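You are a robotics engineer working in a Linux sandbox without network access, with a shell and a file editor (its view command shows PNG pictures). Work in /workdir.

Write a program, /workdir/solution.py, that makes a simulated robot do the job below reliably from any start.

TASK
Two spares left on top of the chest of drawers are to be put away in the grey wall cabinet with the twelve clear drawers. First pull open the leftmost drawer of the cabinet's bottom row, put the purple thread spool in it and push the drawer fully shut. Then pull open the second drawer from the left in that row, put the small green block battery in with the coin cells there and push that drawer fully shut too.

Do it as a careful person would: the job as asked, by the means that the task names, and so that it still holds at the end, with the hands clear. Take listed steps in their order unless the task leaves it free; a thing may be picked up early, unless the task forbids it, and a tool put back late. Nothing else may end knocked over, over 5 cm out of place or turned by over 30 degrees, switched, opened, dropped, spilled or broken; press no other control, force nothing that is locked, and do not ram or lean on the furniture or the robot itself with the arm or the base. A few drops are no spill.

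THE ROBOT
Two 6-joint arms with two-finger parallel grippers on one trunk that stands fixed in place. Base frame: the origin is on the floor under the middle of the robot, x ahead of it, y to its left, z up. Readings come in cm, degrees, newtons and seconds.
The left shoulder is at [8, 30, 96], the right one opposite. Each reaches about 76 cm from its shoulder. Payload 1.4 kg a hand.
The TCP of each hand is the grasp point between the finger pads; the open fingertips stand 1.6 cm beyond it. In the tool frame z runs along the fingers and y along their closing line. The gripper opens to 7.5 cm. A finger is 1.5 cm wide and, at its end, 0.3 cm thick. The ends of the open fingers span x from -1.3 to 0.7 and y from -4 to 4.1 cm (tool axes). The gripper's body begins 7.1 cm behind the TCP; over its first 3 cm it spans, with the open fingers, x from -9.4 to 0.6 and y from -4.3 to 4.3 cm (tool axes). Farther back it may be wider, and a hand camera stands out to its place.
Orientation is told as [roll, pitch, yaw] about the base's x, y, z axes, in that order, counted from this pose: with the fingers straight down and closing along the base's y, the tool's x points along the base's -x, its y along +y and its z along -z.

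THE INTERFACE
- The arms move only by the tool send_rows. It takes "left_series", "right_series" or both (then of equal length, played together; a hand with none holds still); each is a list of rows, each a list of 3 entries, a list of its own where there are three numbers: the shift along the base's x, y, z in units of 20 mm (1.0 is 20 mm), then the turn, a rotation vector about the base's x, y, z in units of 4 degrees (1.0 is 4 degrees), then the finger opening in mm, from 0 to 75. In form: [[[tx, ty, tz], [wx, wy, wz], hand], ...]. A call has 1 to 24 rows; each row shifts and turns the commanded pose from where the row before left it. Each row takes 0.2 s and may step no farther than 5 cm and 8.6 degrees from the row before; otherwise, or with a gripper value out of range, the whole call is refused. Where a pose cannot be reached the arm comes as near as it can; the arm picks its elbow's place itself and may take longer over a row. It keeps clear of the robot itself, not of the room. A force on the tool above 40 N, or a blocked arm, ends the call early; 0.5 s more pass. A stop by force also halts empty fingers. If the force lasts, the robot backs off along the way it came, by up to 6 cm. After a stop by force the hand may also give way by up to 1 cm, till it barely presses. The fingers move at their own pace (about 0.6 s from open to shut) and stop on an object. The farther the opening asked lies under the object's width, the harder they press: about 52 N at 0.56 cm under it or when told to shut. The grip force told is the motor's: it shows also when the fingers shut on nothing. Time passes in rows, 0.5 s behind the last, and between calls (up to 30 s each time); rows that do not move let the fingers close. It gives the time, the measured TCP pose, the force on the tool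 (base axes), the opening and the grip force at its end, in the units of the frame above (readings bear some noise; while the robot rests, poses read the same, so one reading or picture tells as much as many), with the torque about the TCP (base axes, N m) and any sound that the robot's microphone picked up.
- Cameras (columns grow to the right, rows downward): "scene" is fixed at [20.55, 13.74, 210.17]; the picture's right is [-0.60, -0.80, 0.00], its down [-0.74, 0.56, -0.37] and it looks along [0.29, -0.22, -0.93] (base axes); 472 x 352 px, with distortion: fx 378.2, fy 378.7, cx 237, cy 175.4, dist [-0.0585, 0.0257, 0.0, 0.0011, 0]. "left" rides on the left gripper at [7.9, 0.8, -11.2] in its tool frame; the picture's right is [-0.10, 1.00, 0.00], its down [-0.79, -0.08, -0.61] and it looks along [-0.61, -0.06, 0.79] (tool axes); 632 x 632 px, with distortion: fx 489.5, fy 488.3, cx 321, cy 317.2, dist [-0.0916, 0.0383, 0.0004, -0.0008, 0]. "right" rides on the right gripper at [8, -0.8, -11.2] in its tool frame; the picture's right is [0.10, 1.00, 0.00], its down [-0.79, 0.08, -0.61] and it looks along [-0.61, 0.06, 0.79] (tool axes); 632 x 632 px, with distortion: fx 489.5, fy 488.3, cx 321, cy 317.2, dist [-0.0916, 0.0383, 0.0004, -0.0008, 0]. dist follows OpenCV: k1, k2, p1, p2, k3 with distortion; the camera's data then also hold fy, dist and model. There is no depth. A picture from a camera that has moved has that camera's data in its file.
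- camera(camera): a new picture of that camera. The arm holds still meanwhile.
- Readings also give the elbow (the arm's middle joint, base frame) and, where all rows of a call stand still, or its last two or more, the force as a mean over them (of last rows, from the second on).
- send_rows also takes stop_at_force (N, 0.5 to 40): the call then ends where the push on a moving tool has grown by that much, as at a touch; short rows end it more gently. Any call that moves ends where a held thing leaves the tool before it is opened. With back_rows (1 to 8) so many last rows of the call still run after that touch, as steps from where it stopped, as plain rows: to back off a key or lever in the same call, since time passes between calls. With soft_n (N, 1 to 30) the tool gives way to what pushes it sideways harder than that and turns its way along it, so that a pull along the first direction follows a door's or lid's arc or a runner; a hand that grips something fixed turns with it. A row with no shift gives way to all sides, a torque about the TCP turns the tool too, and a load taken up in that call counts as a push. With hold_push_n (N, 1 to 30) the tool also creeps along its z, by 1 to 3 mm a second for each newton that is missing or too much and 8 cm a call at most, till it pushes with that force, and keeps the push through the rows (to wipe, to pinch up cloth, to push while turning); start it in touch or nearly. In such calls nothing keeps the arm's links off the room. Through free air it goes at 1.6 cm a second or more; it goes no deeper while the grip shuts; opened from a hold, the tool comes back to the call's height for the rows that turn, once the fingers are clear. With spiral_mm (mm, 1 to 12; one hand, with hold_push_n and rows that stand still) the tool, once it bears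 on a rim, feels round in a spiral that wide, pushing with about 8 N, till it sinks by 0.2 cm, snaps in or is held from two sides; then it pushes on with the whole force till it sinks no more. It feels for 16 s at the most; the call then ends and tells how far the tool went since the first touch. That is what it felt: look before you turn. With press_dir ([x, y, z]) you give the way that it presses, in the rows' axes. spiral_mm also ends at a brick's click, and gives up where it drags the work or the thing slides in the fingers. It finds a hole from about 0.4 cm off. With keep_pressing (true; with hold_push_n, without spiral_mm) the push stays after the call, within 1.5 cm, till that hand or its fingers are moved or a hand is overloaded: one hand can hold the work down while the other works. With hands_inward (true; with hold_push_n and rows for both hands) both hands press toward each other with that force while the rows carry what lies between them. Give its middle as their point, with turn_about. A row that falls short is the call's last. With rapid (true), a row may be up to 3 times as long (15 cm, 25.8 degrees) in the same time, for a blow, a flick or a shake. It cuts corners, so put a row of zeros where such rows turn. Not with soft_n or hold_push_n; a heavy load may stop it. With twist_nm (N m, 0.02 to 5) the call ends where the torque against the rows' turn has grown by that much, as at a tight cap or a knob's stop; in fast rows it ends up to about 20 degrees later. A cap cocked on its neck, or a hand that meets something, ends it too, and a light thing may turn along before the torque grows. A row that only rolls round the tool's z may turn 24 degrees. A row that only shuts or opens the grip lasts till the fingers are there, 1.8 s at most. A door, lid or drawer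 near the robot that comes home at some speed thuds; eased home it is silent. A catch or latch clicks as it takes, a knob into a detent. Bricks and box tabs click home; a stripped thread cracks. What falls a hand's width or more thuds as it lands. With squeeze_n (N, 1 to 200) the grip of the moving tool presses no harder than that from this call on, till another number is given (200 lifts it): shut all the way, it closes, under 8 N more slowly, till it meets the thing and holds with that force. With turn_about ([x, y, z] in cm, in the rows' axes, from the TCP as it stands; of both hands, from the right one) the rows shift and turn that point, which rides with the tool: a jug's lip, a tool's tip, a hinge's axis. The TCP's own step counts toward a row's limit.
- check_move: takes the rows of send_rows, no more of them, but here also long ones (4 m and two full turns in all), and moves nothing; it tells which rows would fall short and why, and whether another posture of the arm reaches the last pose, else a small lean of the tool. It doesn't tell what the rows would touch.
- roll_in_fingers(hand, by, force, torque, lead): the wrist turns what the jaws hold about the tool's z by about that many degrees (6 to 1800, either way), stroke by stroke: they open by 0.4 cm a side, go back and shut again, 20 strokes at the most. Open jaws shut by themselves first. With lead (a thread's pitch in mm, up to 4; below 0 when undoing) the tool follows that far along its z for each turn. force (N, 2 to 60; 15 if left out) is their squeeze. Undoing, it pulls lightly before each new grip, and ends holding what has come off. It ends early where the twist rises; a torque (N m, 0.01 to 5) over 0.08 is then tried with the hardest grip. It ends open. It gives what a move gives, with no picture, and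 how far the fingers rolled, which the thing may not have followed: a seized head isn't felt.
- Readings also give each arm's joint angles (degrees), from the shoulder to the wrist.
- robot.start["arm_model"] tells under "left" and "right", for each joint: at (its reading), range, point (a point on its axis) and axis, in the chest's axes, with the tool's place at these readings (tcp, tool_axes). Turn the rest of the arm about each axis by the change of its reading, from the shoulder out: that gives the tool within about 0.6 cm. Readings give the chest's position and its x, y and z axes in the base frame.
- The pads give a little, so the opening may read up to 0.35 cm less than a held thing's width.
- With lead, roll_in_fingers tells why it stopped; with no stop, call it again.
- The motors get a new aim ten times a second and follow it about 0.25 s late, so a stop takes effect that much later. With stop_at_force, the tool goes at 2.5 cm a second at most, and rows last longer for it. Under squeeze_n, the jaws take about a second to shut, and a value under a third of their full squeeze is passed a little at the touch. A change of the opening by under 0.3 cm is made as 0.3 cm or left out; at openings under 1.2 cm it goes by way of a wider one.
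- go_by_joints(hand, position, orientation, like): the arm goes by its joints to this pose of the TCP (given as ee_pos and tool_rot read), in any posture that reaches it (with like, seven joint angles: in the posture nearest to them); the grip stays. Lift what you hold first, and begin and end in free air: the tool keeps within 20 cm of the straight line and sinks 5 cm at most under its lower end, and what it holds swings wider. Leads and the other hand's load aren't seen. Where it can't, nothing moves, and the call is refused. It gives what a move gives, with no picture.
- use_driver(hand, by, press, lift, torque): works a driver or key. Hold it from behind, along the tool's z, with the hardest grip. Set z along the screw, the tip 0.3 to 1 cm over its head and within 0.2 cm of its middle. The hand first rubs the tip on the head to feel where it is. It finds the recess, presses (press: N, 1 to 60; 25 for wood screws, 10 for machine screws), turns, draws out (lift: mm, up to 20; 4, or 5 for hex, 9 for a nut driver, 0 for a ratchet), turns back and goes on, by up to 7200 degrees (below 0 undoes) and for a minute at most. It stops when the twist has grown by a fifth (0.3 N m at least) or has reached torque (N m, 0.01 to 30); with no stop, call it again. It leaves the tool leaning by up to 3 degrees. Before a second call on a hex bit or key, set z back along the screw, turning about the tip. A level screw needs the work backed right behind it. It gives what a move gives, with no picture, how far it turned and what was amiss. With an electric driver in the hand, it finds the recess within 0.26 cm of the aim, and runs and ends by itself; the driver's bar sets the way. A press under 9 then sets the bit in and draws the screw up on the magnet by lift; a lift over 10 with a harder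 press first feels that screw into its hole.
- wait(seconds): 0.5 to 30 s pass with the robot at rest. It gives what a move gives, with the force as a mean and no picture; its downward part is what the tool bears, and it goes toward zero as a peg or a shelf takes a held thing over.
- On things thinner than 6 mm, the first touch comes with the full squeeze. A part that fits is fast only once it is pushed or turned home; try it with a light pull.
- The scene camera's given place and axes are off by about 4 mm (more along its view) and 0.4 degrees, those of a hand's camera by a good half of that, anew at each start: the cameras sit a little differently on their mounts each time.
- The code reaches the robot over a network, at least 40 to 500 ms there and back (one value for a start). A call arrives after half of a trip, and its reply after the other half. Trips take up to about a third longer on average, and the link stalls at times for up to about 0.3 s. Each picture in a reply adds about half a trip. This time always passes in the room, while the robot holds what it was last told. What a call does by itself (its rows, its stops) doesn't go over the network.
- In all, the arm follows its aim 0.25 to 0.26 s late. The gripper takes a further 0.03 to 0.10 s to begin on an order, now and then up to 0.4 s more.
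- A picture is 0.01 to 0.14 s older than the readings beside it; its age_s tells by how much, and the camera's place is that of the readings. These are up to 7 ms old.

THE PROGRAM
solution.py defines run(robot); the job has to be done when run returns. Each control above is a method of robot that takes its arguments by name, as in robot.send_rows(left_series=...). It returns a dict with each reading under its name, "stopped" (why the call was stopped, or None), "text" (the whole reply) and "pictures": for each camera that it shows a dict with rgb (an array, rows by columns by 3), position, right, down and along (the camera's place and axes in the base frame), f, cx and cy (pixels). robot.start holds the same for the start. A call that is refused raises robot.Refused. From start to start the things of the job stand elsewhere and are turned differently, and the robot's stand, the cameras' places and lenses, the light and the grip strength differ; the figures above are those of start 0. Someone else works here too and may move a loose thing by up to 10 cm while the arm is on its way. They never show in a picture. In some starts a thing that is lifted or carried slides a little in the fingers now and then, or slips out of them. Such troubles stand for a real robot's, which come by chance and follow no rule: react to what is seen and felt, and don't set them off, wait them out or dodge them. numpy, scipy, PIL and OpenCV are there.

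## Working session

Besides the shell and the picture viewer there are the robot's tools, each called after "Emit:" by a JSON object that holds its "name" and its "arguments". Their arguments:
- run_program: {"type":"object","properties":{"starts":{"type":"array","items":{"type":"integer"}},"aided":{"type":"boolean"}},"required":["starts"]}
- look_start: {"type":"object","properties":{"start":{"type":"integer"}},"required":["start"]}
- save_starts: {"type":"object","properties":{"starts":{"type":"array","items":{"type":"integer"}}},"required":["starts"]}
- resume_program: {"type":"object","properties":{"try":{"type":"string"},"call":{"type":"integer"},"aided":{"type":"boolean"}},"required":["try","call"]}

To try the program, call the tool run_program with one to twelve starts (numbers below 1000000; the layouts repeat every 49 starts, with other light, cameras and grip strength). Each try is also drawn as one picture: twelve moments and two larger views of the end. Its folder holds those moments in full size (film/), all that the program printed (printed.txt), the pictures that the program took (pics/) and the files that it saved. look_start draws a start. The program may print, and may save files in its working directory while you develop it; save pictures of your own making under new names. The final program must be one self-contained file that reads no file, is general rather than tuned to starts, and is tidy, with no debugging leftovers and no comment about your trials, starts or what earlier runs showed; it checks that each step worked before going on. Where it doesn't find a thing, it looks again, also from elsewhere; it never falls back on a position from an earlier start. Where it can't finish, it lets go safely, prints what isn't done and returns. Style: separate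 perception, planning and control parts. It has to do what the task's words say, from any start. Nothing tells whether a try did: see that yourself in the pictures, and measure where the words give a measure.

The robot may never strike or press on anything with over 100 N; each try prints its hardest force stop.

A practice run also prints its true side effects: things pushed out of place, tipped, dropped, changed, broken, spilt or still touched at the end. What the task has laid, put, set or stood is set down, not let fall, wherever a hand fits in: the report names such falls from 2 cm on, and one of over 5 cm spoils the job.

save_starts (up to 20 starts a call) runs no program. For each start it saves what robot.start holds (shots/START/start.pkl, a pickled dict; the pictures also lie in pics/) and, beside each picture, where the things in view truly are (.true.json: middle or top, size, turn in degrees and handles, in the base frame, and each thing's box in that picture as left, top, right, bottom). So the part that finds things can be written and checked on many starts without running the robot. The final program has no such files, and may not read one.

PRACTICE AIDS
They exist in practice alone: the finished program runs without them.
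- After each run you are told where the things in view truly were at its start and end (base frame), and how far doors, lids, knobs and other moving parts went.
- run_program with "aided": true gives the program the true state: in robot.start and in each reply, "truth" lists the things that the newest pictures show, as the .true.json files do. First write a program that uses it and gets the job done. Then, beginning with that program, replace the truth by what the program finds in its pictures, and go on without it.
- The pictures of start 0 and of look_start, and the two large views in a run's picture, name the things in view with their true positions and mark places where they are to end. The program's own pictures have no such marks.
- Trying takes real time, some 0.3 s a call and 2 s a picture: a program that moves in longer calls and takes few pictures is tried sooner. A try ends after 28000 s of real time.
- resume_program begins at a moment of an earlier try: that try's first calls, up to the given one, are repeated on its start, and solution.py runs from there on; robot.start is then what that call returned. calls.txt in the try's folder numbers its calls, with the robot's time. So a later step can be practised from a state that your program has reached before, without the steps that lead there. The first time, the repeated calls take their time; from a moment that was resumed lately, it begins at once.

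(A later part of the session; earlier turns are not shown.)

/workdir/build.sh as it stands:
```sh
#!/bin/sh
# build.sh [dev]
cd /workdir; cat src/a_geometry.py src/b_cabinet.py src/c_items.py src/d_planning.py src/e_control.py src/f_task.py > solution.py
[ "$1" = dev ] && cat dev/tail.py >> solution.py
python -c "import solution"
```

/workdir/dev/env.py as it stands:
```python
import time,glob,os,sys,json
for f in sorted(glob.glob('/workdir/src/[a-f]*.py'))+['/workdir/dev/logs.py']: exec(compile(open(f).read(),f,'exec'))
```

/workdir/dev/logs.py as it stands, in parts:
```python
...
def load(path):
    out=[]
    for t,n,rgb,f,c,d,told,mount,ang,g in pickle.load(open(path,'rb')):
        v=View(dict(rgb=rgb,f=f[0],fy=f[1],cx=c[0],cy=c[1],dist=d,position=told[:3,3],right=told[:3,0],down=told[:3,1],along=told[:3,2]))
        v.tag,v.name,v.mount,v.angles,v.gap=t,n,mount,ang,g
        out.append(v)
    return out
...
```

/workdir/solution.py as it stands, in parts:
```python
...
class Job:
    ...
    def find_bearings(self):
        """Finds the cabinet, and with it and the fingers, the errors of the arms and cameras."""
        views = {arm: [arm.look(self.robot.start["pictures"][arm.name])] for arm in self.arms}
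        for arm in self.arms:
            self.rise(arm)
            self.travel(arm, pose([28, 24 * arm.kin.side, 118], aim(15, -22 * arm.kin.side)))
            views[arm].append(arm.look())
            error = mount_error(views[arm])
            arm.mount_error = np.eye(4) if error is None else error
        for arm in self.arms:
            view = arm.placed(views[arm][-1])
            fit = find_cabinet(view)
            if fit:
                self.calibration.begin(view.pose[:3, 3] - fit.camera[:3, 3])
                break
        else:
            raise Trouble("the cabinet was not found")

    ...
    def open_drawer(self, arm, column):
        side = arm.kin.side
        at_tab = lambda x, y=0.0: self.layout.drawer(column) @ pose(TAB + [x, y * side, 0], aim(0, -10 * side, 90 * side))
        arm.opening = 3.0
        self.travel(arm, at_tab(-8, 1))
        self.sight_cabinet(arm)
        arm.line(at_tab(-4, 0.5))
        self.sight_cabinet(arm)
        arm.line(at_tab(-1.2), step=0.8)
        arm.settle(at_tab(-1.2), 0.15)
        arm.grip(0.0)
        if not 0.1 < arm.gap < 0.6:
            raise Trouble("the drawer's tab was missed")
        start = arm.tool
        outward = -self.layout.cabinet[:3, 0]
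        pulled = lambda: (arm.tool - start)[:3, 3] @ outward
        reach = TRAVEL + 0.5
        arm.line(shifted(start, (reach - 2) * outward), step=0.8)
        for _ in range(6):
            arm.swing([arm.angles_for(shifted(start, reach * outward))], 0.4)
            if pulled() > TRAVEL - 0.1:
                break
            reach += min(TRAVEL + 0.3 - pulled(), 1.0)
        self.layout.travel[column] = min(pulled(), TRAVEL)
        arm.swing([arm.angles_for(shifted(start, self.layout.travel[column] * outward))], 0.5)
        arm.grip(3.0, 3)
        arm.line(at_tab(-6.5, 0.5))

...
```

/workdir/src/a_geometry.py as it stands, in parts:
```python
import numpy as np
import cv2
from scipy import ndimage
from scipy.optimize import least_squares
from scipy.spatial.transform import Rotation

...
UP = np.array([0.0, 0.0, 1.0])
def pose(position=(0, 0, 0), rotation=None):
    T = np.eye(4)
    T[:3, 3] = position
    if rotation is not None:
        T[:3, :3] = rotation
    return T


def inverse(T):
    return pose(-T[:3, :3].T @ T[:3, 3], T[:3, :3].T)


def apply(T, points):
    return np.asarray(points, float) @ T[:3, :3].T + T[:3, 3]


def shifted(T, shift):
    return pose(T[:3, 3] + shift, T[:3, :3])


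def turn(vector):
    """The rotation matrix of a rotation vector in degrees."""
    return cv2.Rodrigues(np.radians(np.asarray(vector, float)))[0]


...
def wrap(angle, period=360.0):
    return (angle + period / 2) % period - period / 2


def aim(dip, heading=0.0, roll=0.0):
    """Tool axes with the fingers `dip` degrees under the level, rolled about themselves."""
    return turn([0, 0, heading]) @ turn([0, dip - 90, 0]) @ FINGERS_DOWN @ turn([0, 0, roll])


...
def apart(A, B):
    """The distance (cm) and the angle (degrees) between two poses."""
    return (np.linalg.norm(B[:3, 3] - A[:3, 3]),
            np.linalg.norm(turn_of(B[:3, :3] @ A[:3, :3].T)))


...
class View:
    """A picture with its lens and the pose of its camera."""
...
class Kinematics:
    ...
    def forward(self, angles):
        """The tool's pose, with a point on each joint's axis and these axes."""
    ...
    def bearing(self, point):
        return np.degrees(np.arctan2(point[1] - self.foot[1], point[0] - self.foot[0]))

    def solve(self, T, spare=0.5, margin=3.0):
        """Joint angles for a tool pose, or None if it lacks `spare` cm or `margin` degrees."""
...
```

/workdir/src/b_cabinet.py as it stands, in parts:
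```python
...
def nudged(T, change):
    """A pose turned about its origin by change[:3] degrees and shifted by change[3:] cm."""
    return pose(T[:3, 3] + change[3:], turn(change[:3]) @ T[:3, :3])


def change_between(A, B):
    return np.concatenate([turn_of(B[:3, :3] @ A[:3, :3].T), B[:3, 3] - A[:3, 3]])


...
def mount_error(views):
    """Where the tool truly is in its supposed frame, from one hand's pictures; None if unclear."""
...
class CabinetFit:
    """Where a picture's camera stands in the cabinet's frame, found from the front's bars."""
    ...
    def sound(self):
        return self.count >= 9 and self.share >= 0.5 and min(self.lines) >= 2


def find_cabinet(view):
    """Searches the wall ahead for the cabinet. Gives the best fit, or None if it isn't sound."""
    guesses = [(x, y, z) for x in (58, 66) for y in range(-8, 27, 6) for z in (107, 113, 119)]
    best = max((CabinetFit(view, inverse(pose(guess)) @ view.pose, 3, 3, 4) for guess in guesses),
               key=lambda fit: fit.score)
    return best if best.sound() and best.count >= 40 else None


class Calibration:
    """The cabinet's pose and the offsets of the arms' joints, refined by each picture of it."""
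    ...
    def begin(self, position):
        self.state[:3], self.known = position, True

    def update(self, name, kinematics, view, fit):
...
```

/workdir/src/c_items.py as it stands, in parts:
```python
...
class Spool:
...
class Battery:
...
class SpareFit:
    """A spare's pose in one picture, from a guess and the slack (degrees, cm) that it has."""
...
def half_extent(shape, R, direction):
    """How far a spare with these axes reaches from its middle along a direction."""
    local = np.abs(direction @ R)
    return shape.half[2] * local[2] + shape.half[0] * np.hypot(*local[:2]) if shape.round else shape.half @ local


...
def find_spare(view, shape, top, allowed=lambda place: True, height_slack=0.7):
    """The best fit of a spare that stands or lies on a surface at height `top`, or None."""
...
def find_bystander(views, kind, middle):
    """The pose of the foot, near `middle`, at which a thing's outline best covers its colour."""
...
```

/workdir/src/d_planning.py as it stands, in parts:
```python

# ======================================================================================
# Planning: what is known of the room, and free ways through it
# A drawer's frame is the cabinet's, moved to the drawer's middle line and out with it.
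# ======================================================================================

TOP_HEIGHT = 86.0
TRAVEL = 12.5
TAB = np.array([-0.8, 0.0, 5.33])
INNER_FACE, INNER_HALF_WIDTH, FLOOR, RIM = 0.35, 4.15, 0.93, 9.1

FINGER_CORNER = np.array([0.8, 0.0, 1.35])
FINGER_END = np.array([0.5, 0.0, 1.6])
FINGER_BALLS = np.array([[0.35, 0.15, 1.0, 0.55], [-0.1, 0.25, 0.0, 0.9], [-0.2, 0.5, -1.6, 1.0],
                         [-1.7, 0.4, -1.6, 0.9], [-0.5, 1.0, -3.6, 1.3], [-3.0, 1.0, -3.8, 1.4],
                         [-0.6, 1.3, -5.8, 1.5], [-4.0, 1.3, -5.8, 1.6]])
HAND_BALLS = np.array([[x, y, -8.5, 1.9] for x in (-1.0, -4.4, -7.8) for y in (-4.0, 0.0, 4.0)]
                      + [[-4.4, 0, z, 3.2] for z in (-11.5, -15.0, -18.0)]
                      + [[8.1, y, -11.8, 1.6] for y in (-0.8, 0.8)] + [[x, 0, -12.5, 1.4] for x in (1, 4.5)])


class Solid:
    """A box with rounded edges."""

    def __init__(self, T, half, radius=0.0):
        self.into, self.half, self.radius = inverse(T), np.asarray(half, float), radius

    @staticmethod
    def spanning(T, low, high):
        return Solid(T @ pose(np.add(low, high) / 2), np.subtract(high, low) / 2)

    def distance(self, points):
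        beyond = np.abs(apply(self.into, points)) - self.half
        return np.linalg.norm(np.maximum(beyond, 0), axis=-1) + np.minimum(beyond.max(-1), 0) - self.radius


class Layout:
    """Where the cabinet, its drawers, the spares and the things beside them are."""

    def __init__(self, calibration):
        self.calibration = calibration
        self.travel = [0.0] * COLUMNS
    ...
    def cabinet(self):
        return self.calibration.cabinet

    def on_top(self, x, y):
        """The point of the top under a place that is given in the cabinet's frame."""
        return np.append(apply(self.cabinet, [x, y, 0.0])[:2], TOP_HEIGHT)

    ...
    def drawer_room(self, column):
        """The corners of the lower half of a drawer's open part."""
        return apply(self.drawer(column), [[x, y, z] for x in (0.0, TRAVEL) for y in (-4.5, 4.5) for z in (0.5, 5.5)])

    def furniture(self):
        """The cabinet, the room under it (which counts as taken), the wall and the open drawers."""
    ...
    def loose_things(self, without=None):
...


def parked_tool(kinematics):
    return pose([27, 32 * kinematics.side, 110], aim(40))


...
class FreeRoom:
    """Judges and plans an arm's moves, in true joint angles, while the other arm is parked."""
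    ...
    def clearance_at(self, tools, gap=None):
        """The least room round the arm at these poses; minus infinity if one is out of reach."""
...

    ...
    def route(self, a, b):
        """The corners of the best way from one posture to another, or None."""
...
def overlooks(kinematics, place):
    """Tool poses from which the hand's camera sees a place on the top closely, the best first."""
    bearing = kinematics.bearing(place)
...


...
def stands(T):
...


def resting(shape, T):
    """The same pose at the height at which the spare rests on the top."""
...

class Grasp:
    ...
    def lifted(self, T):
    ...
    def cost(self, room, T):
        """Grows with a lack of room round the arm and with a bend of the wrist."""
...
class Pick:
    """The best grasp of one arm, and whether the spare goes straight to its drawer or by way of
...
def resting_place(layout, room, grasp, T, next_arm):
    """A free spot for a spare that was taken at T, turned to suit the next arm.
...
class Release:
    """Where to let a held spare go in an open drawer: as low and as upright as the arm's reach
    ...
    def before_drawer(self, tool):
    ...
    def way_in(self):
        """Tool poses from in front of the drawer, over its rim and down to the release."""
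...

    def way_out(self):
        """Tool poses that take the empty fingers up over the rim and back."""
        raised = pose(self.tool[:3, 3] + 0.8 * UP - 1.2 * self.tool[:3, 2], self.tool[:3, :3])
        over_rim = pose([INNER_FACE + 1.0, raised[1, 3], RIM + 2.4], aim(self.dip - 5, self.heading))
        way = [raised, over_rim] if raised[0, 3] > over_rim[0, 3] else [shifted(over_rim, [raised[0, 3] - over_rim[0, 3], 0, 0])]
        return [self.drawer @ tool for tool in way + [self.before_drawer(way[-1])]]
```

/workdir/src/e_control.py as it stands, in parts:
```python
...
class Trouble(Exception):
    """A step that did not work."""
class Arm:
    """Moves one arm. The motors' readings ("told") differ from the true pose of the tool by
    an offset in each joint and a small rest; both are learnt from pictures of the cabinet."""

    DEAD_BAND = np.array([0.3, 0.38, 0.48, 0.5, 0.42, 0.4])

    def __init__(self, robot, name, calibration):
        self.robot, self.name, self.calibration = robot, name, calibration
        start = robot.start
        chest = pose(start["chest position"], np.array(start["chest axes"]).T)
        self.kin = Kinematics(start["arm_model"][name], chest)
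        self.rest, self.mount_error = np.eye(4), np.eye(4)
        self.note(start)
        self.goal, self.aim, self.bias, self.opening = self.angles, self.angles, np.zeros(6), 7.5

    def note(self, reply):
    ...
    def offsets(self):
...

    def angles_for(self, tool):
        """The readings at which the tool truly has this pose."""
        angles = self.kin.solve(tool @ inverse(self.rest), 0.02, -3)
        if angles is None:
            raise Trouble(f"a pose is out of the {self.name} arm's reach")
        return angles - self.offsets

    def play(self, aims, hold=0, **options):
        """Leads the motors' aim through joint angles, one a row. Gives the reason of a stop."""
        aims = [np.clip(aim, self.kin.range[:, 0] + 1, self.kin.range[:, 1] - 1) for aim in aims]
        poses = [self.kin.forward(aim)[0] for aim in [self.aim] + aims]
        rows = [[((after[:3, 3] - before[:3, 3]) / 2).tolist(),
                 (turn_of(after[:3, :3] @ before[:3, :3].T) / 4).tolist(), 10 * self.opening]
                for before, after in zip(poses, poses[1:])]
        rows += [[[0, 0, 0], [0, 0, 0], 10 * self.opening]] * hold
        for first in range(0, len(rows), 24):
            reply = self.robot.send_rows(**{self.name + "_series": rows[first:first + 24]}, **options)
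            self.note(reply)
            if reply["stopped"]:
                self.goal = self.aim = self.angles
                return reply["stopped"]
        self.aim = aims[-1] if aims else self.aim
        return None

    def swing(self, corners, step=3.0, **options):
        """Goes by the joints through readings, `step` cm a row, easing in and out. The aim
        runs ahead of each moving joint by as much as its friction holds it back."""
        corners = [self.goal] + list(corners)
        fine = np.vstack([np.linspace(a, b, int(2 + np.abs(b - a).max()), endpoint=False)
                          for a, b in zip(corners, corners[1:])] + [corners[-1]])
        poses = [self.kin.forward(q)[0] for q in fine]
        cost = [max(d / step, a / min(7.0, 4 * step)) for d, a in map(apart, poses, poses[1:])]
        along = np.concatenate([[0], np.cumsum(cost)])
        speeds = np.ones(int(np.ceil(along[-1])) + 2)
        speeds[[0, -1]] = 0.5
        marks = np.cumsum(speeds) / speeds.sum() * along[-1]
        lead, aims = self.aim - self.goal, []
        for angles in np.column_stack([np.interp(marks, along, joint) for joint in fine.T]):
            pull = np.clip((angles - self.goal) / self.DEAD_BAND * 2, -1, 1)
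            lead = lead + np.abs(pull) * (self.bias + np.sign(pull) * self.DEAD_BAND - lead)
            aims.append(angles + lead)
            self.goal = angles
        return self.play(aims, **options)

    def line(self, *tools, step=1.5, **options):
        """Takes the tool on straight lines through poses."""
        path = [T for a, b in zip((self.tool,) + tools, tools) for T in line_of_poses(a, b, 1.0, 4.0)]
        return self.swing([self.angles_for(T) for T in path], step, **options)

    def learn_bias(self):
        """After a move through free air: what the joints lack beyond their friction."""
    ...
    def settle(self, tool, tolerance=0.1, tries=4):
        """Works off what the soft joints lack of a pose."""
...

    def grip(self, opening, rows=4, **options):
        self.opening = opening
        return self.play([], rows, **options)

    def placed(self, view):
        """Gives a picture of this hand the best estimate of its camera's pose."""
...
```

```bash
cd /workdir && python - <<'E'
s=open('src/d_planning.py').read()
a=s.index('    def way_out(self):')
s=s[:a]+'''    def way_out(self):
        """Tool poses that take the empty fingers up over the rim and back."""
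        raised = shifted(self.tool, 0.8 * UP)
        back = np.clip((RIM + 2.3 - raised[2, 3]) / np.sin(np.radians(self.dip)), 0.5, raised[0, 3] + 2.0)
        over_rim = raised @ pose([0, 0, -back])
        return [self.drawer @ tool for tool in (raised, over_rim, self.before_drawer(over_rim))]
'''
open('src/d_planning.py','w').write(s)

s=open('src/e_control.py').read()
a=s.index('    def angles_for(self, tool):'); b=s.index('    def swing(')
s=s[:a]+'''    def angles_for(self, tool):
        """The readings at which the tool truly has this pose. At the end of the arm's reach
        the fingers are raised as little as it takes."""
        across = turn([0, 0, self.kin.bearing(tool[:3, 3])]) @ [0, -1, 0]
        for rise in np.arange(0, 12, 0.5):
            angles = self.kin.solve(nudged(tool, np.append(rise * across, np.zeros(3))) @ inverse(self.rest), 0.2, -3)
            if angles is not None:
                return angles - self.offsets
        raise Trouble(f"a pose is out of the {self.name} arm's reach")

    def play(self, aims, hold=0):
        """Leads the motors' aim through joint angles, one a row, then holds it for some rows."""
        aims = [self.aim] + [np.clip(aim, self.kin.range[:, 0] + 1, self.kin.range[:, 1] - 1) for aim in aims]
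        poses = [self.kin.forward(aim)[0] for aim in aims]
        changes = [change_between(a, b) for a, b in zip(poses, poses[1:])] + [np.zeros(6)] * hold
        rows = [[(change[3:] / 2).tolist(), (change[:3] / 4).tolist(), 10 * self.opening] for change in changes]
        for first in range(0, len(rows), 24):
            reply = self.robot.send_rows(**{self.name + "_series": rows[first:first + 24]})
            self.note(reply)
            self.clicked = self.clicked or "click" in str(reply.get("heard"))
            if reply["stopped"]:
                self.goal = self.aim = self.angles
                raise Trouble(f"the {self.name} arm was stopped: {reply['stopped']}")
        self.aim = aims[-1]

'''+s[b:]
s=s.replace("def swing(self, corners, step=3.0, **options):","def swing(self, corners, step=3.0):").replace("        return self.play(aims, **options)","        self.play(aims)")
s=s.replace("def line(self, *tools, step=1.5, **options):","def line(self, *tools, step=1.5):").replace("        return self.swing([self.angles_for(T) for T in path], step, **options)","        self.swing([self.angles_for(T) for T in path], step)")
s=s.replace("def grip(self, opening, rows=4, **options):","def grip(self, opening, rows=4):").replace("        return self.play([], rows, **options)","        self.play([], rows)")
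s=s.replace("""        self.goal, self.aim, self.bias, self.opening = self.angles, self.angles, np.zeros(6), 7.5
""","""        self.goal, self.aim, self.bias = self.angles, self.angles, np.zeros(6)
        self.opening, self.clicked = 7.5, False
""")
s+='''

# ======================================================================================
# Control: both arms in the room
# ======================================================================================

class Body:
    """The two arms. One works at a time, and the other is parked meanwhile."""

    def __init__(self, robot):
        self.robot = robot
        self.calibration = Calibration()
        self.layout = Layout(self.calibration)
        self.arms = [Arm(robot, name, self.calibration) for name in ("left", "right")]
        self.busy = None

    def nearest_first(self, place):
        return sorted(self.arms, key=lambda arm: abs(place[1] - arm.kin.foot[1]))

    def room(self, arm, without=None, load=None):
        other = self.arms[arm is self.arms[0]]
        return FreeRoom(arm.kin, other.kin, self.layout.furniture() + self.layout.loose_things(without),
                        max(arm.gap, arm.opening), load)

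    def travel(self, arm, tool, step=3.0, without=None, load=None):
        """Takes an arm to a pose by a free way."""
        if self.busy not in (None, arm):
            self.park(self.busy)
        self.busy, arm.rest = arm, np.eye(4)
        corners = self.room(arm, without, load).route(arm.posture, arm.angles_for(tool) + arm.offsets)
        if corners is None:
            raise Trouble(f"the {arm.name} arm has no free way")
        arm.swing([corner - arm.offsets for corner in corners], step)
        arm.learn_bias()

    def park(self, arm):
        self.travel(arm, parked_tool(arm.kin))
        self.busy = None

    def rise(self, arm):
        """Up from the low start pose. A wrist that may be under the cabinet tilts out from there first."""
        place = arm.tool[:3, 3]
        first = 0.2 if place[0] > 44 else 2.5
        arm.line(pose(place + [1.25, 0, first], aim(76)), pose(place + [1.7, 0, first + 0.6], aim(69)), step=0.7)
        arm.line(pose(place + [1, 0, 8], aim(60)), pose(place + [-3, 0, 15], aim(52)), step=1.8)
        arm.learn_bias()

    def sight_cabinet(self, arm, slack=1.0):
        """Corrects the arm's idea of where it is from a picture of the cabinet's front."""
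        view = arm.look()
        fit = CabinetFit(view, inverse(self.layout.cabinet) @ view.pose, 1.5 * slack, 0.7 * slack, 1 + slack)
        if fit.sound():
            self.calibration.update(arm.name, arm.kin, view, fit)
            seen = self.layout.cabinet @ fit.camera @ inverse(view.mount)
            arm.rest = inverse(arm.kin.forward(arm.posture)[0]) @ seen
        return fit.sound()


def persist(step, tries=3):
    """Runs a step, and again if it meets with trouble."""
    for _ in range(tries - 1):
        try:
            return step()
        except Trouble:
            pass
    return step()
'''
open('src/e_control.py','w').write(s)
s=open('src/a_geometry.py').read()
s=s.replace("import numpy as np\nimport cv2\n","from collections import namedtuple\n\nimport cv2\nimport numpy as np\n").replace("from scipy.optimize import least_squares\n","")
open('src/a_geometry.py','w').write(s)
E
grep -n least_squares src/*; cat > src/f_task.py <<'E'


# ======================================================================================
# Control: looking for things
# ======================================================================================

class Scout:
    """Takes the hands' cameras to where they see things, and notes these in the layout."""

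    LOOKOUTS = (([28, 24, 118], 15, -22), ([31, 14, 117], 14, -8), ([26, 30, 114], 10, -35))

    def __init__(self, body):
        self.body, self.layout = body, body.layout

    def lookout(self, arm, place, dip, heading):
        side = arm.kin.side
        persist(lambda: self.body.travel(arm, pose(np.multiply(place, [1, side, 1]), aim(dip, heading * side))))
        return arm.look()

    def find_bearings(self):
        """Raises the arms, finds how their cameras sit from the fingers, and finds the cabinet."""
        body, views = self.body, []
        for arm in body.arms:
            first = arm.look(body.robot.start["pictures"][arm.name])
            persist(lambda: body.rise(arm))
            views.append(self.lookout(arm, *self.LOOKOUTS[0]))
            error = mount_error([first, views[-1]])
            if error is not None:
                arm.mount_error = error
            body.park(arm)
        views = [arm.placed(view) for arm, view in zip(body.arms, views)]
        further = (self.lookout(arm, *lookout) for lookout in self.LOOKOUTS[1:] for arm in body.arms)
        for view in chain(views, further):
            fit = find_cabinet(view)
            if fit:
                return body.calibration.begin(view.pose[:3, 3] - fit.camera[:3, 3])
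        raise Trouble("the cabinet was not found")

    def calibrate(self, arm):
        side = arm.kin.side
        for place, dip, heading in (([-25, -6 + 13 * side, 1], 20, -22), ([-21, -6 + 7 * side, 7], 24, -26)):
            tool = pose(apply(self.layout.cabinet, place), aim(dip, heading * side))
            persist(lambda: self.body.travel(arm, tool))
            self.body.sight_cabinet(arm, 2.5)

    def views_of_top(self, arm):
        for aside, heading in ((10, -20), (20, -8)):
            tool = pose([25, self.layout.on_top(-16, -6 + aside * arm.kin.side)[1], 110], aim(62, heading * arm.kin.side))
            persist(lambda: self.body.travel(arm, tool))
            yield arm.look()

    def survey(self, shapes):
        """Finds the spares and the things that stand near them."""
        views = []
        for arm in self.body.arms:
            self.calibrate(arm)
            views += [(arm, view) for view in self.views_of_top(arm)]
        views = [arm.placed(view) for arm, view in views]
        for kind in (BatteryBox, SprayBottle):
            foot = find_bystander(views, kind, self.layout.on_top(-16, -8))
            if foot is not None:
                self.layout.bystanders[kind] = foot
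        for shape in shapes:
            self.spot(shape, views)

    def spot(self, shape, views):
        """Notes the spare's pose if one of these pictures shows it on the top."""
        fits = [find_spare(view, shape, TOP_HEIGHT, self.layout.may_hold_spare) for view in views]
        fits = [fit for fit in fits if fit and fit.score > 0.55 and fit.seen > 0.8]
        if fits:
            self.layout.spares[shape] = max(fits, key=lambda fit: fit.score * fit.seen).pose
        return bool(fits)

    def overlook(self, shape, place, arms):
        """Looks closely at a place, with the first of the arms that has room there."""
        for arm in arms:
            arm.opening = 7.5
            for tool in overlooks(arm.kin, place):
                if self.body.room(arm).clearance_at([tool]) > 2.5:
                    self.body.travel(arm, tool)
                    return self.spot(shape, [arm.look()])
        return False

    def locate(self, shape, arms):
        """Looks for a spare where it was last, then over all of the top, then closely part by part."""
        at_last_place = lambda: (shape in self.layout.spares
                                 and self.overlook(shape, self.layout.spares[shape][:3, 3], arms))
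        if at_last_place():
            return True
        for arm in arms:
            for view in self.views_of_top(arm):
                if self.spot(shape, [view]) and at_last_place():
                    return True
        places = [self.layout.on_top(x, y) for y in (16, 2, -12, -26) for x in (-24, -10)]
        return any(self.overlook(shape, place, self.body.nearest_first(place)) for place in places)


# ======================================================================================
# Control: a drawer
# ======================================================================================

class Drawer:
    def __init__(self, body, column):
        self.body, self.layout, self.column = body, body.layout, column
        self.arms = body.nearest_first(self.frame[:3, 3])
        self.arm = self.arms[0]

    @property
    def frame(self):
        return self.layout.drawer(self.column)

    def at_tab(self, x, aside=0.0):
        """The tool with its fingers above and below the tab, x cm farther in than the tab's edge."""
        side = self.arm.kin.side
        return self.frame @ pose(TAB + [x, aside * side, 0], aim(0, -10 * side, 90 * side))

    def at_face(self, x, dip=3.0):
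        """The tool with its fingers' ends over the tab, x cm farther in than the drawer's face."""
        axes = aim(dip, self.arm.kin.bearing(self.frame[:3, 3]) / 2.5)
        return self.frame @ pose([x, 0, 7.0] - axes @ FINGER_END, axes)

    def open(self):
        """Pulls the drawer out to its stop. After a failed pull it is pushed shut for a new start."""
        def attempt():
            if self.layout.travel[self.column] > 0:
                self.shut()
            try:
                self.take_tab()
                self.pull()
            finally:
                self.arm.grip(3.0, 3)
                self.arm.line(self.arm.tool @ pose([0, 0, -5.5]))
        persist(attempt)

    def take_tab(self):
        arm = self.arm
        arm.opening = 3.0
        self.body.travel(arm, self.at_tab(-8, 1))
        sighted = self.body.sight_cabinet(arm) or self.body.sight_cabinet(arm, 2.5)
        arm.line(self.at_tab(-4, 0.5))
        if not (self.body.sight_cabinet(arm) or sighted):
            raise Trouble("the cabinet's front could not be made out")
        arm.line(self.at_tab(-1.2), step=0.8)
        arm.settle(self.at_tab(-1.2), 0.15)
        arm.grip(0.0)
        if not self.holds_tab():
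            raise Trouble("the drawer's tab was missed")

    def holds_tab(self):
        return 0.1 < self.arm.gap < 0.6

    def pull(self):
        arm, start, outward = self.arm, self.arm.tool, -self.frame[:3, 0]
        pulled = lambda: (arm.tool - start)[:3, 3] @ outward
        self.layout.travel[self.column] = TRAVEL
        arm.line(shifted(start, (TRAVEL - 1.5) * outward), step=0.8)
        for beyond in (0.5, 1.0, 1.6, 2.2):
            arm.swing([arm.angles_for(shifted(start, (TRAVEL + beyond) * outward))], 0.4)
            if pulled() > TRAVEL - 0.1:
                break
        if not self.holds_tab() or pulled() < TRAVEL - 0.5:
            raise Trouble("the drawer did not come out")
        arm.swing([arm.angles_for(shifted(start, pulled() * outward))], 0.5)

    def pictures(self):
        """The open drawer as the hand in front of it and the scene camera see it."""
        self.arm.opening = 0.0
        self.body.travel(self.arm, self.at_face(-6.0, 15.0))
        self.body.sight_cabinet(self.arm)
        return [self.arm.look(), View(self.body.robot.camera(camera="scene")["pictures"]["scene"])]

    def shut(self):
        """Pushes the drawer home with the closed fingers, until its catch takes."""
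        arm = self.arm
        arm.opening = 0.0
        self.body.travel(arm, self.at_face(-5.0))
        self.body.sight_cabinet(arm)
        arm.line(self.at_face(-2.2))
        arm.settle(self.at_face(-2.2), 0.2, 2)
        arm.clicked, out, home = False, self.layout.travel[self.column], False
        try:
            arm.line(self.at_face(out - 2.0), step=0.8)
            self.layout.travel[self.column] = 0.0
            for beyond in (0.8, 1.5, 2.2, 2.9):
                arm.swing([arm.angles_for(self.at_face(beyond))], 0.3)
                self.body.sight_cabinet(arm)
                lacking = (self.at_face(0.0) - arm.tool)[:3, 3] @ self.frame[:3, 0]
                print("  shut", round(lacking, 2), arm.clicked, arm.force)
                home = lacking < (0.5 if arm.clicked else 0.2 if beyond > 2 else -np.inf)
                if home:
                    break
        finally:
            arm.line(arm.tool @ pose([0, 0, -7.0]))
            if not home:
                self.layout.travel[self.column] = out
        if not home:
            raise Trouble("the drawer did not go home")


# ======================================================================================
# Control: a spare, from the top into its open drawer
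# ======================================================================================

class Carrier:
    def __init__(self, body, scout, drawer, errand):
        self.body, self.layout, self.scout, self.drawer = body, body.layout, scout, drawer
        self.errand, self.shape = errand, errand.shape
        self.arm = self.grasp = self.held = None

    def stow(self):
        """Gets the spare into the drawer, starting over where it was moved, missed or lost."""
        empty, reason, let_go_inside = self.drawer.pictures(), "it was set down again and again", False
        for _ in range(10):
            try:
                if not self.holding():
                    if self.held is not None or let_go_inside:
                        self.held = None
                        if gained_colour(empty, self.drawer.pictures(), self.shape, self.layout.drawer_room(self.drawer.column)):
                            return
                    if not self.scout.locate(self.shape, self.drawer.arms):
                        if let_go_inside:
                            return
                        reason = f"the {self.shape.name} was not found"
                        break
                    let_go_inside = False
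                    if not self.fetch():
                        self.set_down()
                        continue
                let_go_inside = self.put_in()
            except Trouble as trouble:
                reason = trouble
                print("  trouble:", trouble)
        raise Trouble(reason)

    def holding(self):
        if self.held is None:
            return False
        self.arm.grip(0.0, 3)
        if self.arm.gap < 0.3:
            self.layout.spares[self.shape] = resting(self.shape, self.arm.tool @ self.held)
        return self.arm.gap >= 0.3

    def fetch(self):
        """Takes the spare with the arm that does it best. Tells whether it can go straight to the drawer."""
        T = self.layout.spares[self.shape]
        picks = {arm: Pick(self.body.room(arm, self.shape), self.errand, T, self.drawer.frame) for arm in self.drawer.arms}
        arm = min(picks, key=lambda arm: picks[arm].cost)
        grasp = picks[arm].grasp
        if grasp is None:
            raise Trouble(f"no hand can get at the {self.shape.name}")
        print("grasp", arm.name, grasp.dip, round(wrap(grasp.heading)), stands(T), [(round(p.cost, 1), p.direct) for p in picks.values()])
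        self.arm, self.grasp = arm, grasp
        arm.opening = grasp.width + grasp.PLAY
        self.body.travel(arm, grasp.tool(T, grasp.STAND_OFF))
        try:
            found = self.close_in(T)
            arm.grip(0.0, 5)
            if abs(arm.gap + 0.1 - grasp.width) > 0.5:
                raise Trouble(f"the {self.shape.name} was missed")
        except Trouble:
            arm.grip(grasp.width + grasp.PLAY)
            arm.line(grasp.tool(T, grasp.STAND_OFF))
            raise
        self.held = inverse(arm.tool) @ found
        self.held[1, 3] = 0.0
        arm.line(shifted(arm.tool, UP), grasp.lifted(found), step=0.8)
        self.check_hold()
        return picks[arm].direct

    def close_in(self, T):
        """Leads the open fingers round the spare by sight. Gives the spare's pose as last seen."""
        arm, grasp = self.arm, self.grasp
        T = self.follow(T, 1.0)
        arm.line(grasp.tool(T, 3.0), step=1.0)
        T = self.follow(T, 0.6)
        arm.line(grasp.tool(T), step=0.8)
        for tolerance in (0.3, 0.35, 0.45, 0.7):
            arm.settle(grasp.tool(T), 0.12, 3)
            T = self.follow(T, 0.45)
            error = grasp.tool(T)[:3, 3] - arm.tool[:3, 3]
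            print("  error", error)
            if np.linalg.norm(error * [1, 1, 2]) < tolerance:
                return T
        raise Trouble(f"the fingers did not get round the {self.shape.name}")

    def follow(self, T, slack):
        """The spare's pose in a new picture, if it is still about where the grasp expects it."""
        view = self.arm.look()
        fit = SpareFit(view, self.shape, T, [1.5, 1.5, 4, slack, slack, slack / 2], 1.3 * slack)
        print("  follow", round(fit.score, 2), fit.pose[:3, 3])
        if fit.score > 0.48:
            self.layout.spares[self.shape] = fit.pose
        elif not self.scout.spot(self.shape, [view]):
            raise Trouble(f"the {self.shape.name} is gone from its place")
        now = self.layout.spares[self.shape]
        width = 2 * half_extent(self.shape, now[:3, :3], self.grasp.axes[:, 1])
        if apart(now, T)[0] > 3 * slack or stands(now) != stands(T) or abs(width - self.grasp.width) > 0.6:
            raise Trouble(f"the {self.shape.name} was moved")
        return now

    def check_hold(self):
        """Makes sure that the spare is still held, and sees where it sits between the fingers."""
        if self.arm.gap < 0.3:
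            raise Trouble(f"the {self.shape.name} slipped out")
        tool = self.arm.tool
        fit = SpareFit(self.arm.look(), self.shape, tool @ self.held, [0.5, 0.5, 4, 0.3, 0.3, 0.6], 0.8)
        print("  hold", self.arm.gap, round(fit.score, 2), (inverse(tool) @ fit.pose)[:3, 3], change_between(self.held, inverse(tool) @ fit.pose))
        if fit.score > 0.6:
            self.held = inverse(tool) @ fit.pose

    def carry(self, tool):
        self.body.travel(self.arm, tool, 2.0, self.shape, self.held)

    def set_down(self):
        """Stands or lays the spare on a free spot of the top."""
        arm = self.arm
        room = self.body.room(arm, self.shape)
        place = resting_place(self.layout, room, self.grasp, self.layout.spares[self.shape], self.drawer.arm.kin)
        if place is None:
            raise Trouble(f"there is no room to set the {self.shape.name} down")
        T, grasp = place
        self.carry(grasp.lifted(T))
        self.check_hold()
        tool = pose(T[:3, 3] - grasp.axes @ self.held[:3, 3], grasp.axes)
        arm.line(shifted(tool, UP), tool, step=0.6)
        arm.settle(tool, 0.12, 3)
        arm.grip(grasp.width + grasp.PLAY)
        self.held, self.layout.spares[self.shape] = None, T
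        arm.line(grasp.tool(T, grasp.STAND_OFF), step=1.0)

    def release(self):
        release = Release(self.arm.kin, self.drawer.frame, self.errand, self.held, self.arm.gap)
        if release.cost == np.inf:
            self.set_down()
            raise Trouble(f"the {self.shape.name} could not be lowered far enough")
        return release

    def put_in(self):
        """Lowers the spare into the drawer and lets it go there."""
        arm = self.arm
        self.carry(self.release().way_in()[0])
        if not (self.body.sight_cabinet(arm) or self.body.sight_cabinet(arm, 2.5)):
            raise Trouble("the cabinet's front could not be made out")
        self.check_hold()
        arm.line(*self.release().way_in()[:2], step=1.0)
        self.body.sight_cabinet(arm, 0.5)
        self.check_hold()
        release = self.release()
        print("  release", round(release.fall, 2), release.dip, round(release.heading))
        way = release.way_in()
        arm.settle(way[1], 0.2, 2)
        try:
            arm.line(*way[2:], step=0.6)
            arm.settle(way[-1], 0.15, 2)
            print("  lack", change_between(arm.tool, way[-1]), arm.force)
            arm.look()
            arm.grip(arm.gap + release.OPENING)
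            self.held = None
            del self.layout.spares[self.shape]
            arm.look()
        finally:
            arm.line(*(release.way_out() if self.held is None or arm.gap < 0.3 else way[-2::-1]), step=1.2)
        return True


# ======================================================================================
# The job
# ======================================================================================

Errand = namedtuple("Errand", "shape column behind tilt_cost")
ERRANDS = (Errand(Spool(), column=0, behind=2.2, tilt_cost=0.1),
           Errand(Battery(), column=1, behind=6.4, tilt_cost=0.02))


def run(robot):
    body = Body(robot)
    scout = Scout(body)
    scout.find_bearings()
    scout.survey([errand.shape for errand in ERRANDS])
    for errand in ERRANDS:
        drawer = Drawer(body, errand.column)
        drawer.open()
        Carrier(body, scout, drawer, errand).stow()
        persist(drawer.shut)
    body.park(body.busy)
E
python - <<'E'
s=open('/workdir/src/a_geometry.py').read()
s=s.replace("from collections import namedtuple\n","from collections import namedtuple\nfrom itertools import chain\n")
open('/workdir/src/a_geometry.py','w').write(s)
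s=open('/workdir/src/c_items.py').read()
marker='''

# ======================================================================================
# Perception: the things that stand near'''
s=s.replace(marker,'''

def gained_colour(before, after, shape, corners):
    return True
'''+marker)
open('/workdir/src/c_items.py','w').write(s)
E
cat > dev/tail.py <<'E'


# ---- development logging ----
import pickle, time, sys
np.set_printoptions(precision=2, suppress=True, linewidth=220)
LOG = dict(views=[], moves=[], truth=[], peeks=[])
_look, _play, _run, _gained = Arm.look, Arm.play, run, gained_colour
def _caller():
    f = sys._getframe(2); names = []
    while f and len(names) < 4: names.append(f.f_code.co_name); f = f.f_back
    return '<'.join(names)
def _pack(v): return {k: (cv2.imencode('.png', x)[1] if k == 'rgb' else x) for k, x in v.__dict__.items() if k not in ('soft', 'log_grey', 'free')}
def look(self, picture=None):
    v = _look(self, picture); v.tag, v.name = _caller(), self.name
    v.cabinet = self.calibration.cabinet; v.offsets = self.offsets.copy(); v.call = SPY.n
    LOG['views'].append(v); v.move = len(LOG['moves']); return v
def play(self, aims, hold=0):
    before = self.angles; stop = None
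    try: _play(self, aims, hold)
    except Trouble as t: stop = str(t); raise
    finally: LOG['moves'].append(dict(name=self.name, tag=_caller(), aims=np.array(aims), before=before, angles=self.angles, force=self.force, gap=self.gap, stop=stop, tool=self.tool, call=SPY.n))
def gained_colour(before, after, shape, corners):
    r = _gained(before, after, shape, corners)
    LOG['peeks'].append(([_pack(v) for v in before], [_pack(v) for v in after], shape.name, corners, r)); return r
Arm.look, Arm.play = look, play
class Spy:
    def __init__(s, r): s.r = r; s.start = r.start; s.Refused = r.Refused; s.truth = {}; s.n = 0; s.t = 0; s.see(r.start); s.out = open('detail.txt', 'w')
    def see(s, reply):
        for t in reply.get('truth') or []: s.truth[t['name']] = t
    def __getattr__(s, k):
        def call(**a):
            reply = getattr(s.r, k)(**a); s.n += 1; s.see(reply); s.t = reply.get('t', s.t); s.text = reply['text']
            if k == 'camera' and a['camera'] != 'scene': LOG['truth'].append((s.n, len(LOG['views']), reply.get('truth')))
            extra = [l for l in reply['text'].split('\n') if not l.startswith(('left_', 'right_', 'chest', 't:', 'left joints', 'right joints', 'stops so far', 'heard: click'))]
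            if k == 'send_rows' and extra: print('!! call', s.n, extra)
            return reply
        return call
_print = print
def print(*a):
    _print(SPY.n, *a, file=SPY.out, flush=True)
    if str(a[0]).startswith(('!!', '  trouble', 'calls', 'Not', 'grasp', '  release')): _print(*a)
def run(robot):
    global SPY
    SPY = Spy(robot); LOG['start'] = {k: v for k, v in robot.start.items()}
    t0 = time.process_time()
    try: _run(SPY)
    finally:
        print('calls', SPY.n, 'robot time', SPY.t, 'cpu', round(time.process_time() - t0, 1))
        LOG['views'] = [_pack(v) for v in LOG['views']]
        pickle.dump(LOG, open('log.pkl', 'wb'))
E
./build.sh dev && cat > dev/t11.py <<'E'
exec(open('/workdir/dev/env.py').read())
class R: pass
for st in range(40):
    r=R();r.start=pickle.load(open(f'shots/{st}/start.pkl','rb'))
    T={t['name']:t for t in json.load(open(f'shots/{st}/pics/000_scene.true.json'))['things']}
    j=Body(r);j.calibration.state[4:]=0;j.calibration.begin(np.array(T['bottom left parts cabinet drawer']['handles'][0])+[.8,4.85,-5.33])
    P=lambda n,z=None:pose(T[n]['centre'][:2]+[z or T[n]['centre'][2]],turn([0,0,T[n]['yaw']]))
    L=j.layout;L.bystanders={BatteryBox:P('used battery box',86),SprayBottle:P('flux remover bottle',86)}
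    L.spares={e.shape:P(n) for e,n in zip(ERRANDS,('thread spool','block battery'))}
    out=[];t=time.time()
    for e in ERRANDS:
        L.travel=[0]*4;L.travel[e.column]=12.5; sh=e.shape; D=Drawer(j,e.column)
        picks={a:Pick(j.room(a,sh),e,L.spares[sh],D.frame) for a in D.arms}
        a=min(picks,key=lambda a:picks[a].cost); p=picks[a]; g=p.grasp
        held=inverse(g.tool(L.spares[sh]))@L.spares[sh]
        rl=Release(a.kin,D.frame,e,held,g.width)
        ov=[int(np.argmax([j.room(b).clearance_at([o])>2.5 for o in overlooks(b.kin,L.spares[sh][:3,3])]+[True])) for b in D.arms]
        out.append('%s%s d%d h%+4d c%4.1f g%.1f %s f%.1f d%2d ov%s'%(a.name[0],' *'[a is not D.arm],g.dip,wrap(g.heading-a.kin.bearing(L.spares[sh][:3,3])),p.cost,g.cost(j.room(a,sh),resting(sh,L.spares[sh])),'' if p.direct else 'DETOUR',getattr(rl,'fall',9),getattr(rl,'dip',-1),ov))
        del L.spares[sh]
    print(st,L.cabinet[:2,3],' | '.join(out),round(time.time()-t,1))
E
python dev/t11.py
```

```text
0 [64.8   6.45] l  d25 h  +0 c 4.7 g0.0  f4.0 d19 ov[0, 0] | r  d44 h +30 c 3.2 g0.5  f2.3 d20 ov[0, 0] 0.6
1 [64.8   6.45] l  d25 h  +0 c 4.7 g0.0  f4.0 d19 ov[0, 6] | r  d44 h +18 c 3.1 g0.3  f2.3 d20 ov[0, 0] 0.6
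2 [64.8   1.45] r  d25 h  +0 c 4.4 g0.0  f4.0 d21 ov[0, 0] | r  d25 h -33 c 2.3 g0.6  f1.7 d24 ov[0, 0] 0.7
3 [64.8   6.45] r* d25 h -10 c 5.3 g0.4  f4.1 d17 ov[3, 4] | r  d25 h -18 c 2.4 g0.2  f2.1 d20 ov[0, 0] 0.5
4 [59.8   1.45] r  d25 h  +0 c 3.9 g0.0  f3.9 d25 ov[0, 0] | r  d25 h -28 c 0.7 g0.4  f0.1 d33 ov[0, 0] 0.6
5 [64.8  11.35] l  d25 h  +0 c 4.1 g0.0  f4.0 d23 ov[0, 0] | l* d30 h  +9 c 4.0 g0.0  f3.5 d10 ov[0, 0] 0.6
6 [64.8   6.45] l  d25 h  +0 c 4.6 g0.0  f4.0 d19 ov[0, 0] | l* d30 h -32 c 5.0 g0.5  f4.2 d 5 ov[0, 0] 0.5
7 [64.8   6.45] l  d25 h  +0 c 4.7 g0.0  f4.0 d19 ov[0, 0] | r  d25 h -36 c 2.9 g0.7  f2.1 d20 ov[0, 0] 0.6
8 [64.8  16.45] l  d25 h  +0 c 3.7 g0.0  f3.7 d25 ov[0, 9] | l  d25 h  -6 c 3.3 g0.0  f3.0 d13 ov[0, 0] 0.5
9 [64.8   6.45] l  d25 h  +0 c 4.6 g0.0  f4.1 d19 ov[0, 3] | r  d25 h -58 c 3.9 g1.7  f2.1 d20 ov[0, 0] 0.6
10 [64.8   6.45] l  d25 h  +0 c 4.7 g0.0  f4.0 d19 ov[0, 0] | l* d25 h  +6 c 4.6 g0.0  f4.1 d 5 ov[0, 0] 0.7
11 [64.8  16.45] l  d25 h  +0 c 3.7 g0.0  f3.7 d25 ov[0, 0] | l  d25 h -36 c 3.9 g0.7  f3.0 d13 ov[0, 0] 0.7
12 [59.8   6.45] l  d25 h -30 c 5.0 g1.0  f3.8 d23 ov[2, 0] | l* d25 h  +7 c 4.0 g0.0  f3.7 d12 ov[0, 0] 0.6
13 [64.8   1.45] r  d25 h  +0 c 4.4 g0.0  f4.0 d21 ov[0, 0] | r  d25 h -41 c 4.4 g2.6  f1.7 d23 ov[0, 0] 0.7
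14 [59.8   1.45] r  d25 h  +0 c 3.9 g0.0  f3.9 d25 ov[0, 0] | r  d54 h -16 c 1.5 g0.4  f0.8 d33 ov[0, 0] 0.6
15 [64.8  16.45] l  d25 h  +0 c 3.7 g0.0  f3.7 d25 ov[0, 3] | l  d25 h -43 c 4.2 g1.0  f3.2 d11 ov[0, 0] 0.6
16 [64.8  11.35] l  d25 h  +0 c 4.2 g0.0  f3.9 d23 ov[0, 6] | r  d44 h +36 c 4.0 g0.7  f3.3 d13 ov[0, 0] 0.6
17 [64.8   6.45] l  d25 h  +0 c 4.7 g0.0  f4.0 d19 ov[0, 0] | r  d25 h -35 c 3.1 g0.9  f2.1 d20 ov[0, 0] 0.6
18 [64.8  16.45] l  d25 h  +0 c 3.7 g0.0  f3.7 d25 ov[0, 3] | l  d25 h -32 c 3.9 g0.5  f3.2 d11 ov[0, 0] 0.6
19 [64.8  16.45] l  d25 h  +0 c 3.7 g0.0  f3.7 d25 ov[0, 3] | l  d25 h +27 c 3.6 g0.4  f3.2 d11 ov[0, 0] 0.5
20 [64.8   6.45] l  d25 h  +0 c 4.7 g0.0  f4.0 d19 ov[0, 3] | r  d25 h -32 c 3.0 g0.5  f2.3 d18 ov[0, 0] 0.6
21 [64.8  16.45] l  d25 h +50 c 5.3 g1.6  f3.7 d25 ov[0, 0] | l  d25 h  +7 c 3.5 g0.0  f3.2 d11 ov[0, 0] 0.6
22 [64.8   6.45] l  d25 h  +0 c 4.7 g0.0  f4.0 d19 ov[0, 0] | r  d25 h -28 c 2.8 g0.4  f2.3 d18 ov[0, 0] 0.6
23 [64.8   6.45] l  d25 h  +0 c 4.7 g0.0  f4.0 d19 ov[0, 3] | r  d54 h  -8 c 4.0 g0.4  f2.9 d19 ov[0, 0] 0.5
24 [64.8   6.45] l  d25 h  +0 c 4.6 g0.0  f4.0 d19 ov[0, 0] | r  d25 h -10 c 2.3 g0.1  f2.1 d20 ov[0, 0] 0.5
25 [64.8   6.45] l  d36 h +30 c 6.2 g0.6  f3.9 d19 ov[0, 0] | r  d44 h  +3 c 2.8 g0.0  f2.3 d20 ov[0, 0] 0.6
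26 [64.8   6.45] l  d25 h +20 c 4.8 g0.2  f4.0 d19 ov[5, 3] | r  d25 h  -3 c 2.2 g0.0  f2.1 d20 ov[0, 0] 0.4
27 [64.8  16.45] l  d25 h  +0 c 3.7 g0.0  f3.7 d25 ov[0, 0] | l  d25 h +11 c 3.3 g0.1  f3.0 d13 ov[0, 0] 0.6
28 [64.8  11.35] l  d25 h  +0 c 4.2 g0.0  f3.9 d23 ov[0, 3] | r  d25 h -37 c 3.7 g0.7  f2.8 d15 ov[0, 0] 0.5
29 [64.8  16.45] l  d25 h  +0 c 3.7 g0.0  f3.7 d25 ov[0, 0] | l  d25 h -20 c 3.5 g0.2  f3.2 d11 ov[0, 0] 0.6
30 [64.8   6.45] l  d25 h +10 c 6.4 g1.7  f4.0 d19 ov[5, 3] | r  d36 h +14 c 3.0 g0.2  f2.5 d18 ov[0, 0] 0.4
31 [64.8   6.45] l  d25 h  +0 c 4.6 g0.0  f4.0 d19 ov[0, 0] | r  d25 h -62 c 4.2 g2.0  f2.1 d20 ov[0, 0] 0.6
32 [64.8   6.45] l  d25 h  +0 c 4.7 g0.0  f4.0 d19 ov[0, 0] | r  d25 h -47 c 3.6 g1.1  f2.3 d18 ov[0, 0] 0.6
33 [59.8   1.45] r  d25 h -10 c 3.9 g0.1  f3.9 d25 ov[1, 0] | r  d66 h +16 c 2.0 g0.1  f1.4 d32 ov[0, 0] 0.6
34 [64.8   6.45] l  d25 h  +0 c 4.7 g0.0  f4.0 d19 ov[0, 0] | r  d25 h  +0 c 2.3 g0.0  f2.1 d20 ov[0, 0] 0.6
35 [59.8  11.35] l  d25 h +20 c 6.6 g3.0  f3.6 d25 ov[4, 5] | r  d44 h  +3 c 2.6 g0.0  f2.1 d23 ov[0, 0] 0.4
36 [64.8   6.45] l  d25 h  +0 c 4.7 g0.0  f4.0 d19 ov[0, 0] | r  d25 h -53 c 3.6 g1.4  f2.1 d20 ov[0, 0] 0.6
37 [64.8   6.45] l  d25 h  +0 c 4.6 g0.0  f4.0 d19 ov[0, 1] | r  d25 h -40 c 3.3 g0.8  f2.3 d18 ov[0, 0] 0.6
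38 [64.8   6.45] l  d25 h  +0 c 4.6 g0.0  f4.1 d19 ov[0, 0] | l* d25 h -15 c 4.5 g0.1  f4.0 d 5 ov[0, 0] 0.6
39 [64.8   6.45] l  d25 h  +0 c 4.6 g0.0  f4.1 d19 ov[0, 0] | r  d25 h -36 c 2.9 g0.7  f2.1 d20 ov[0, 0] 0.6
```

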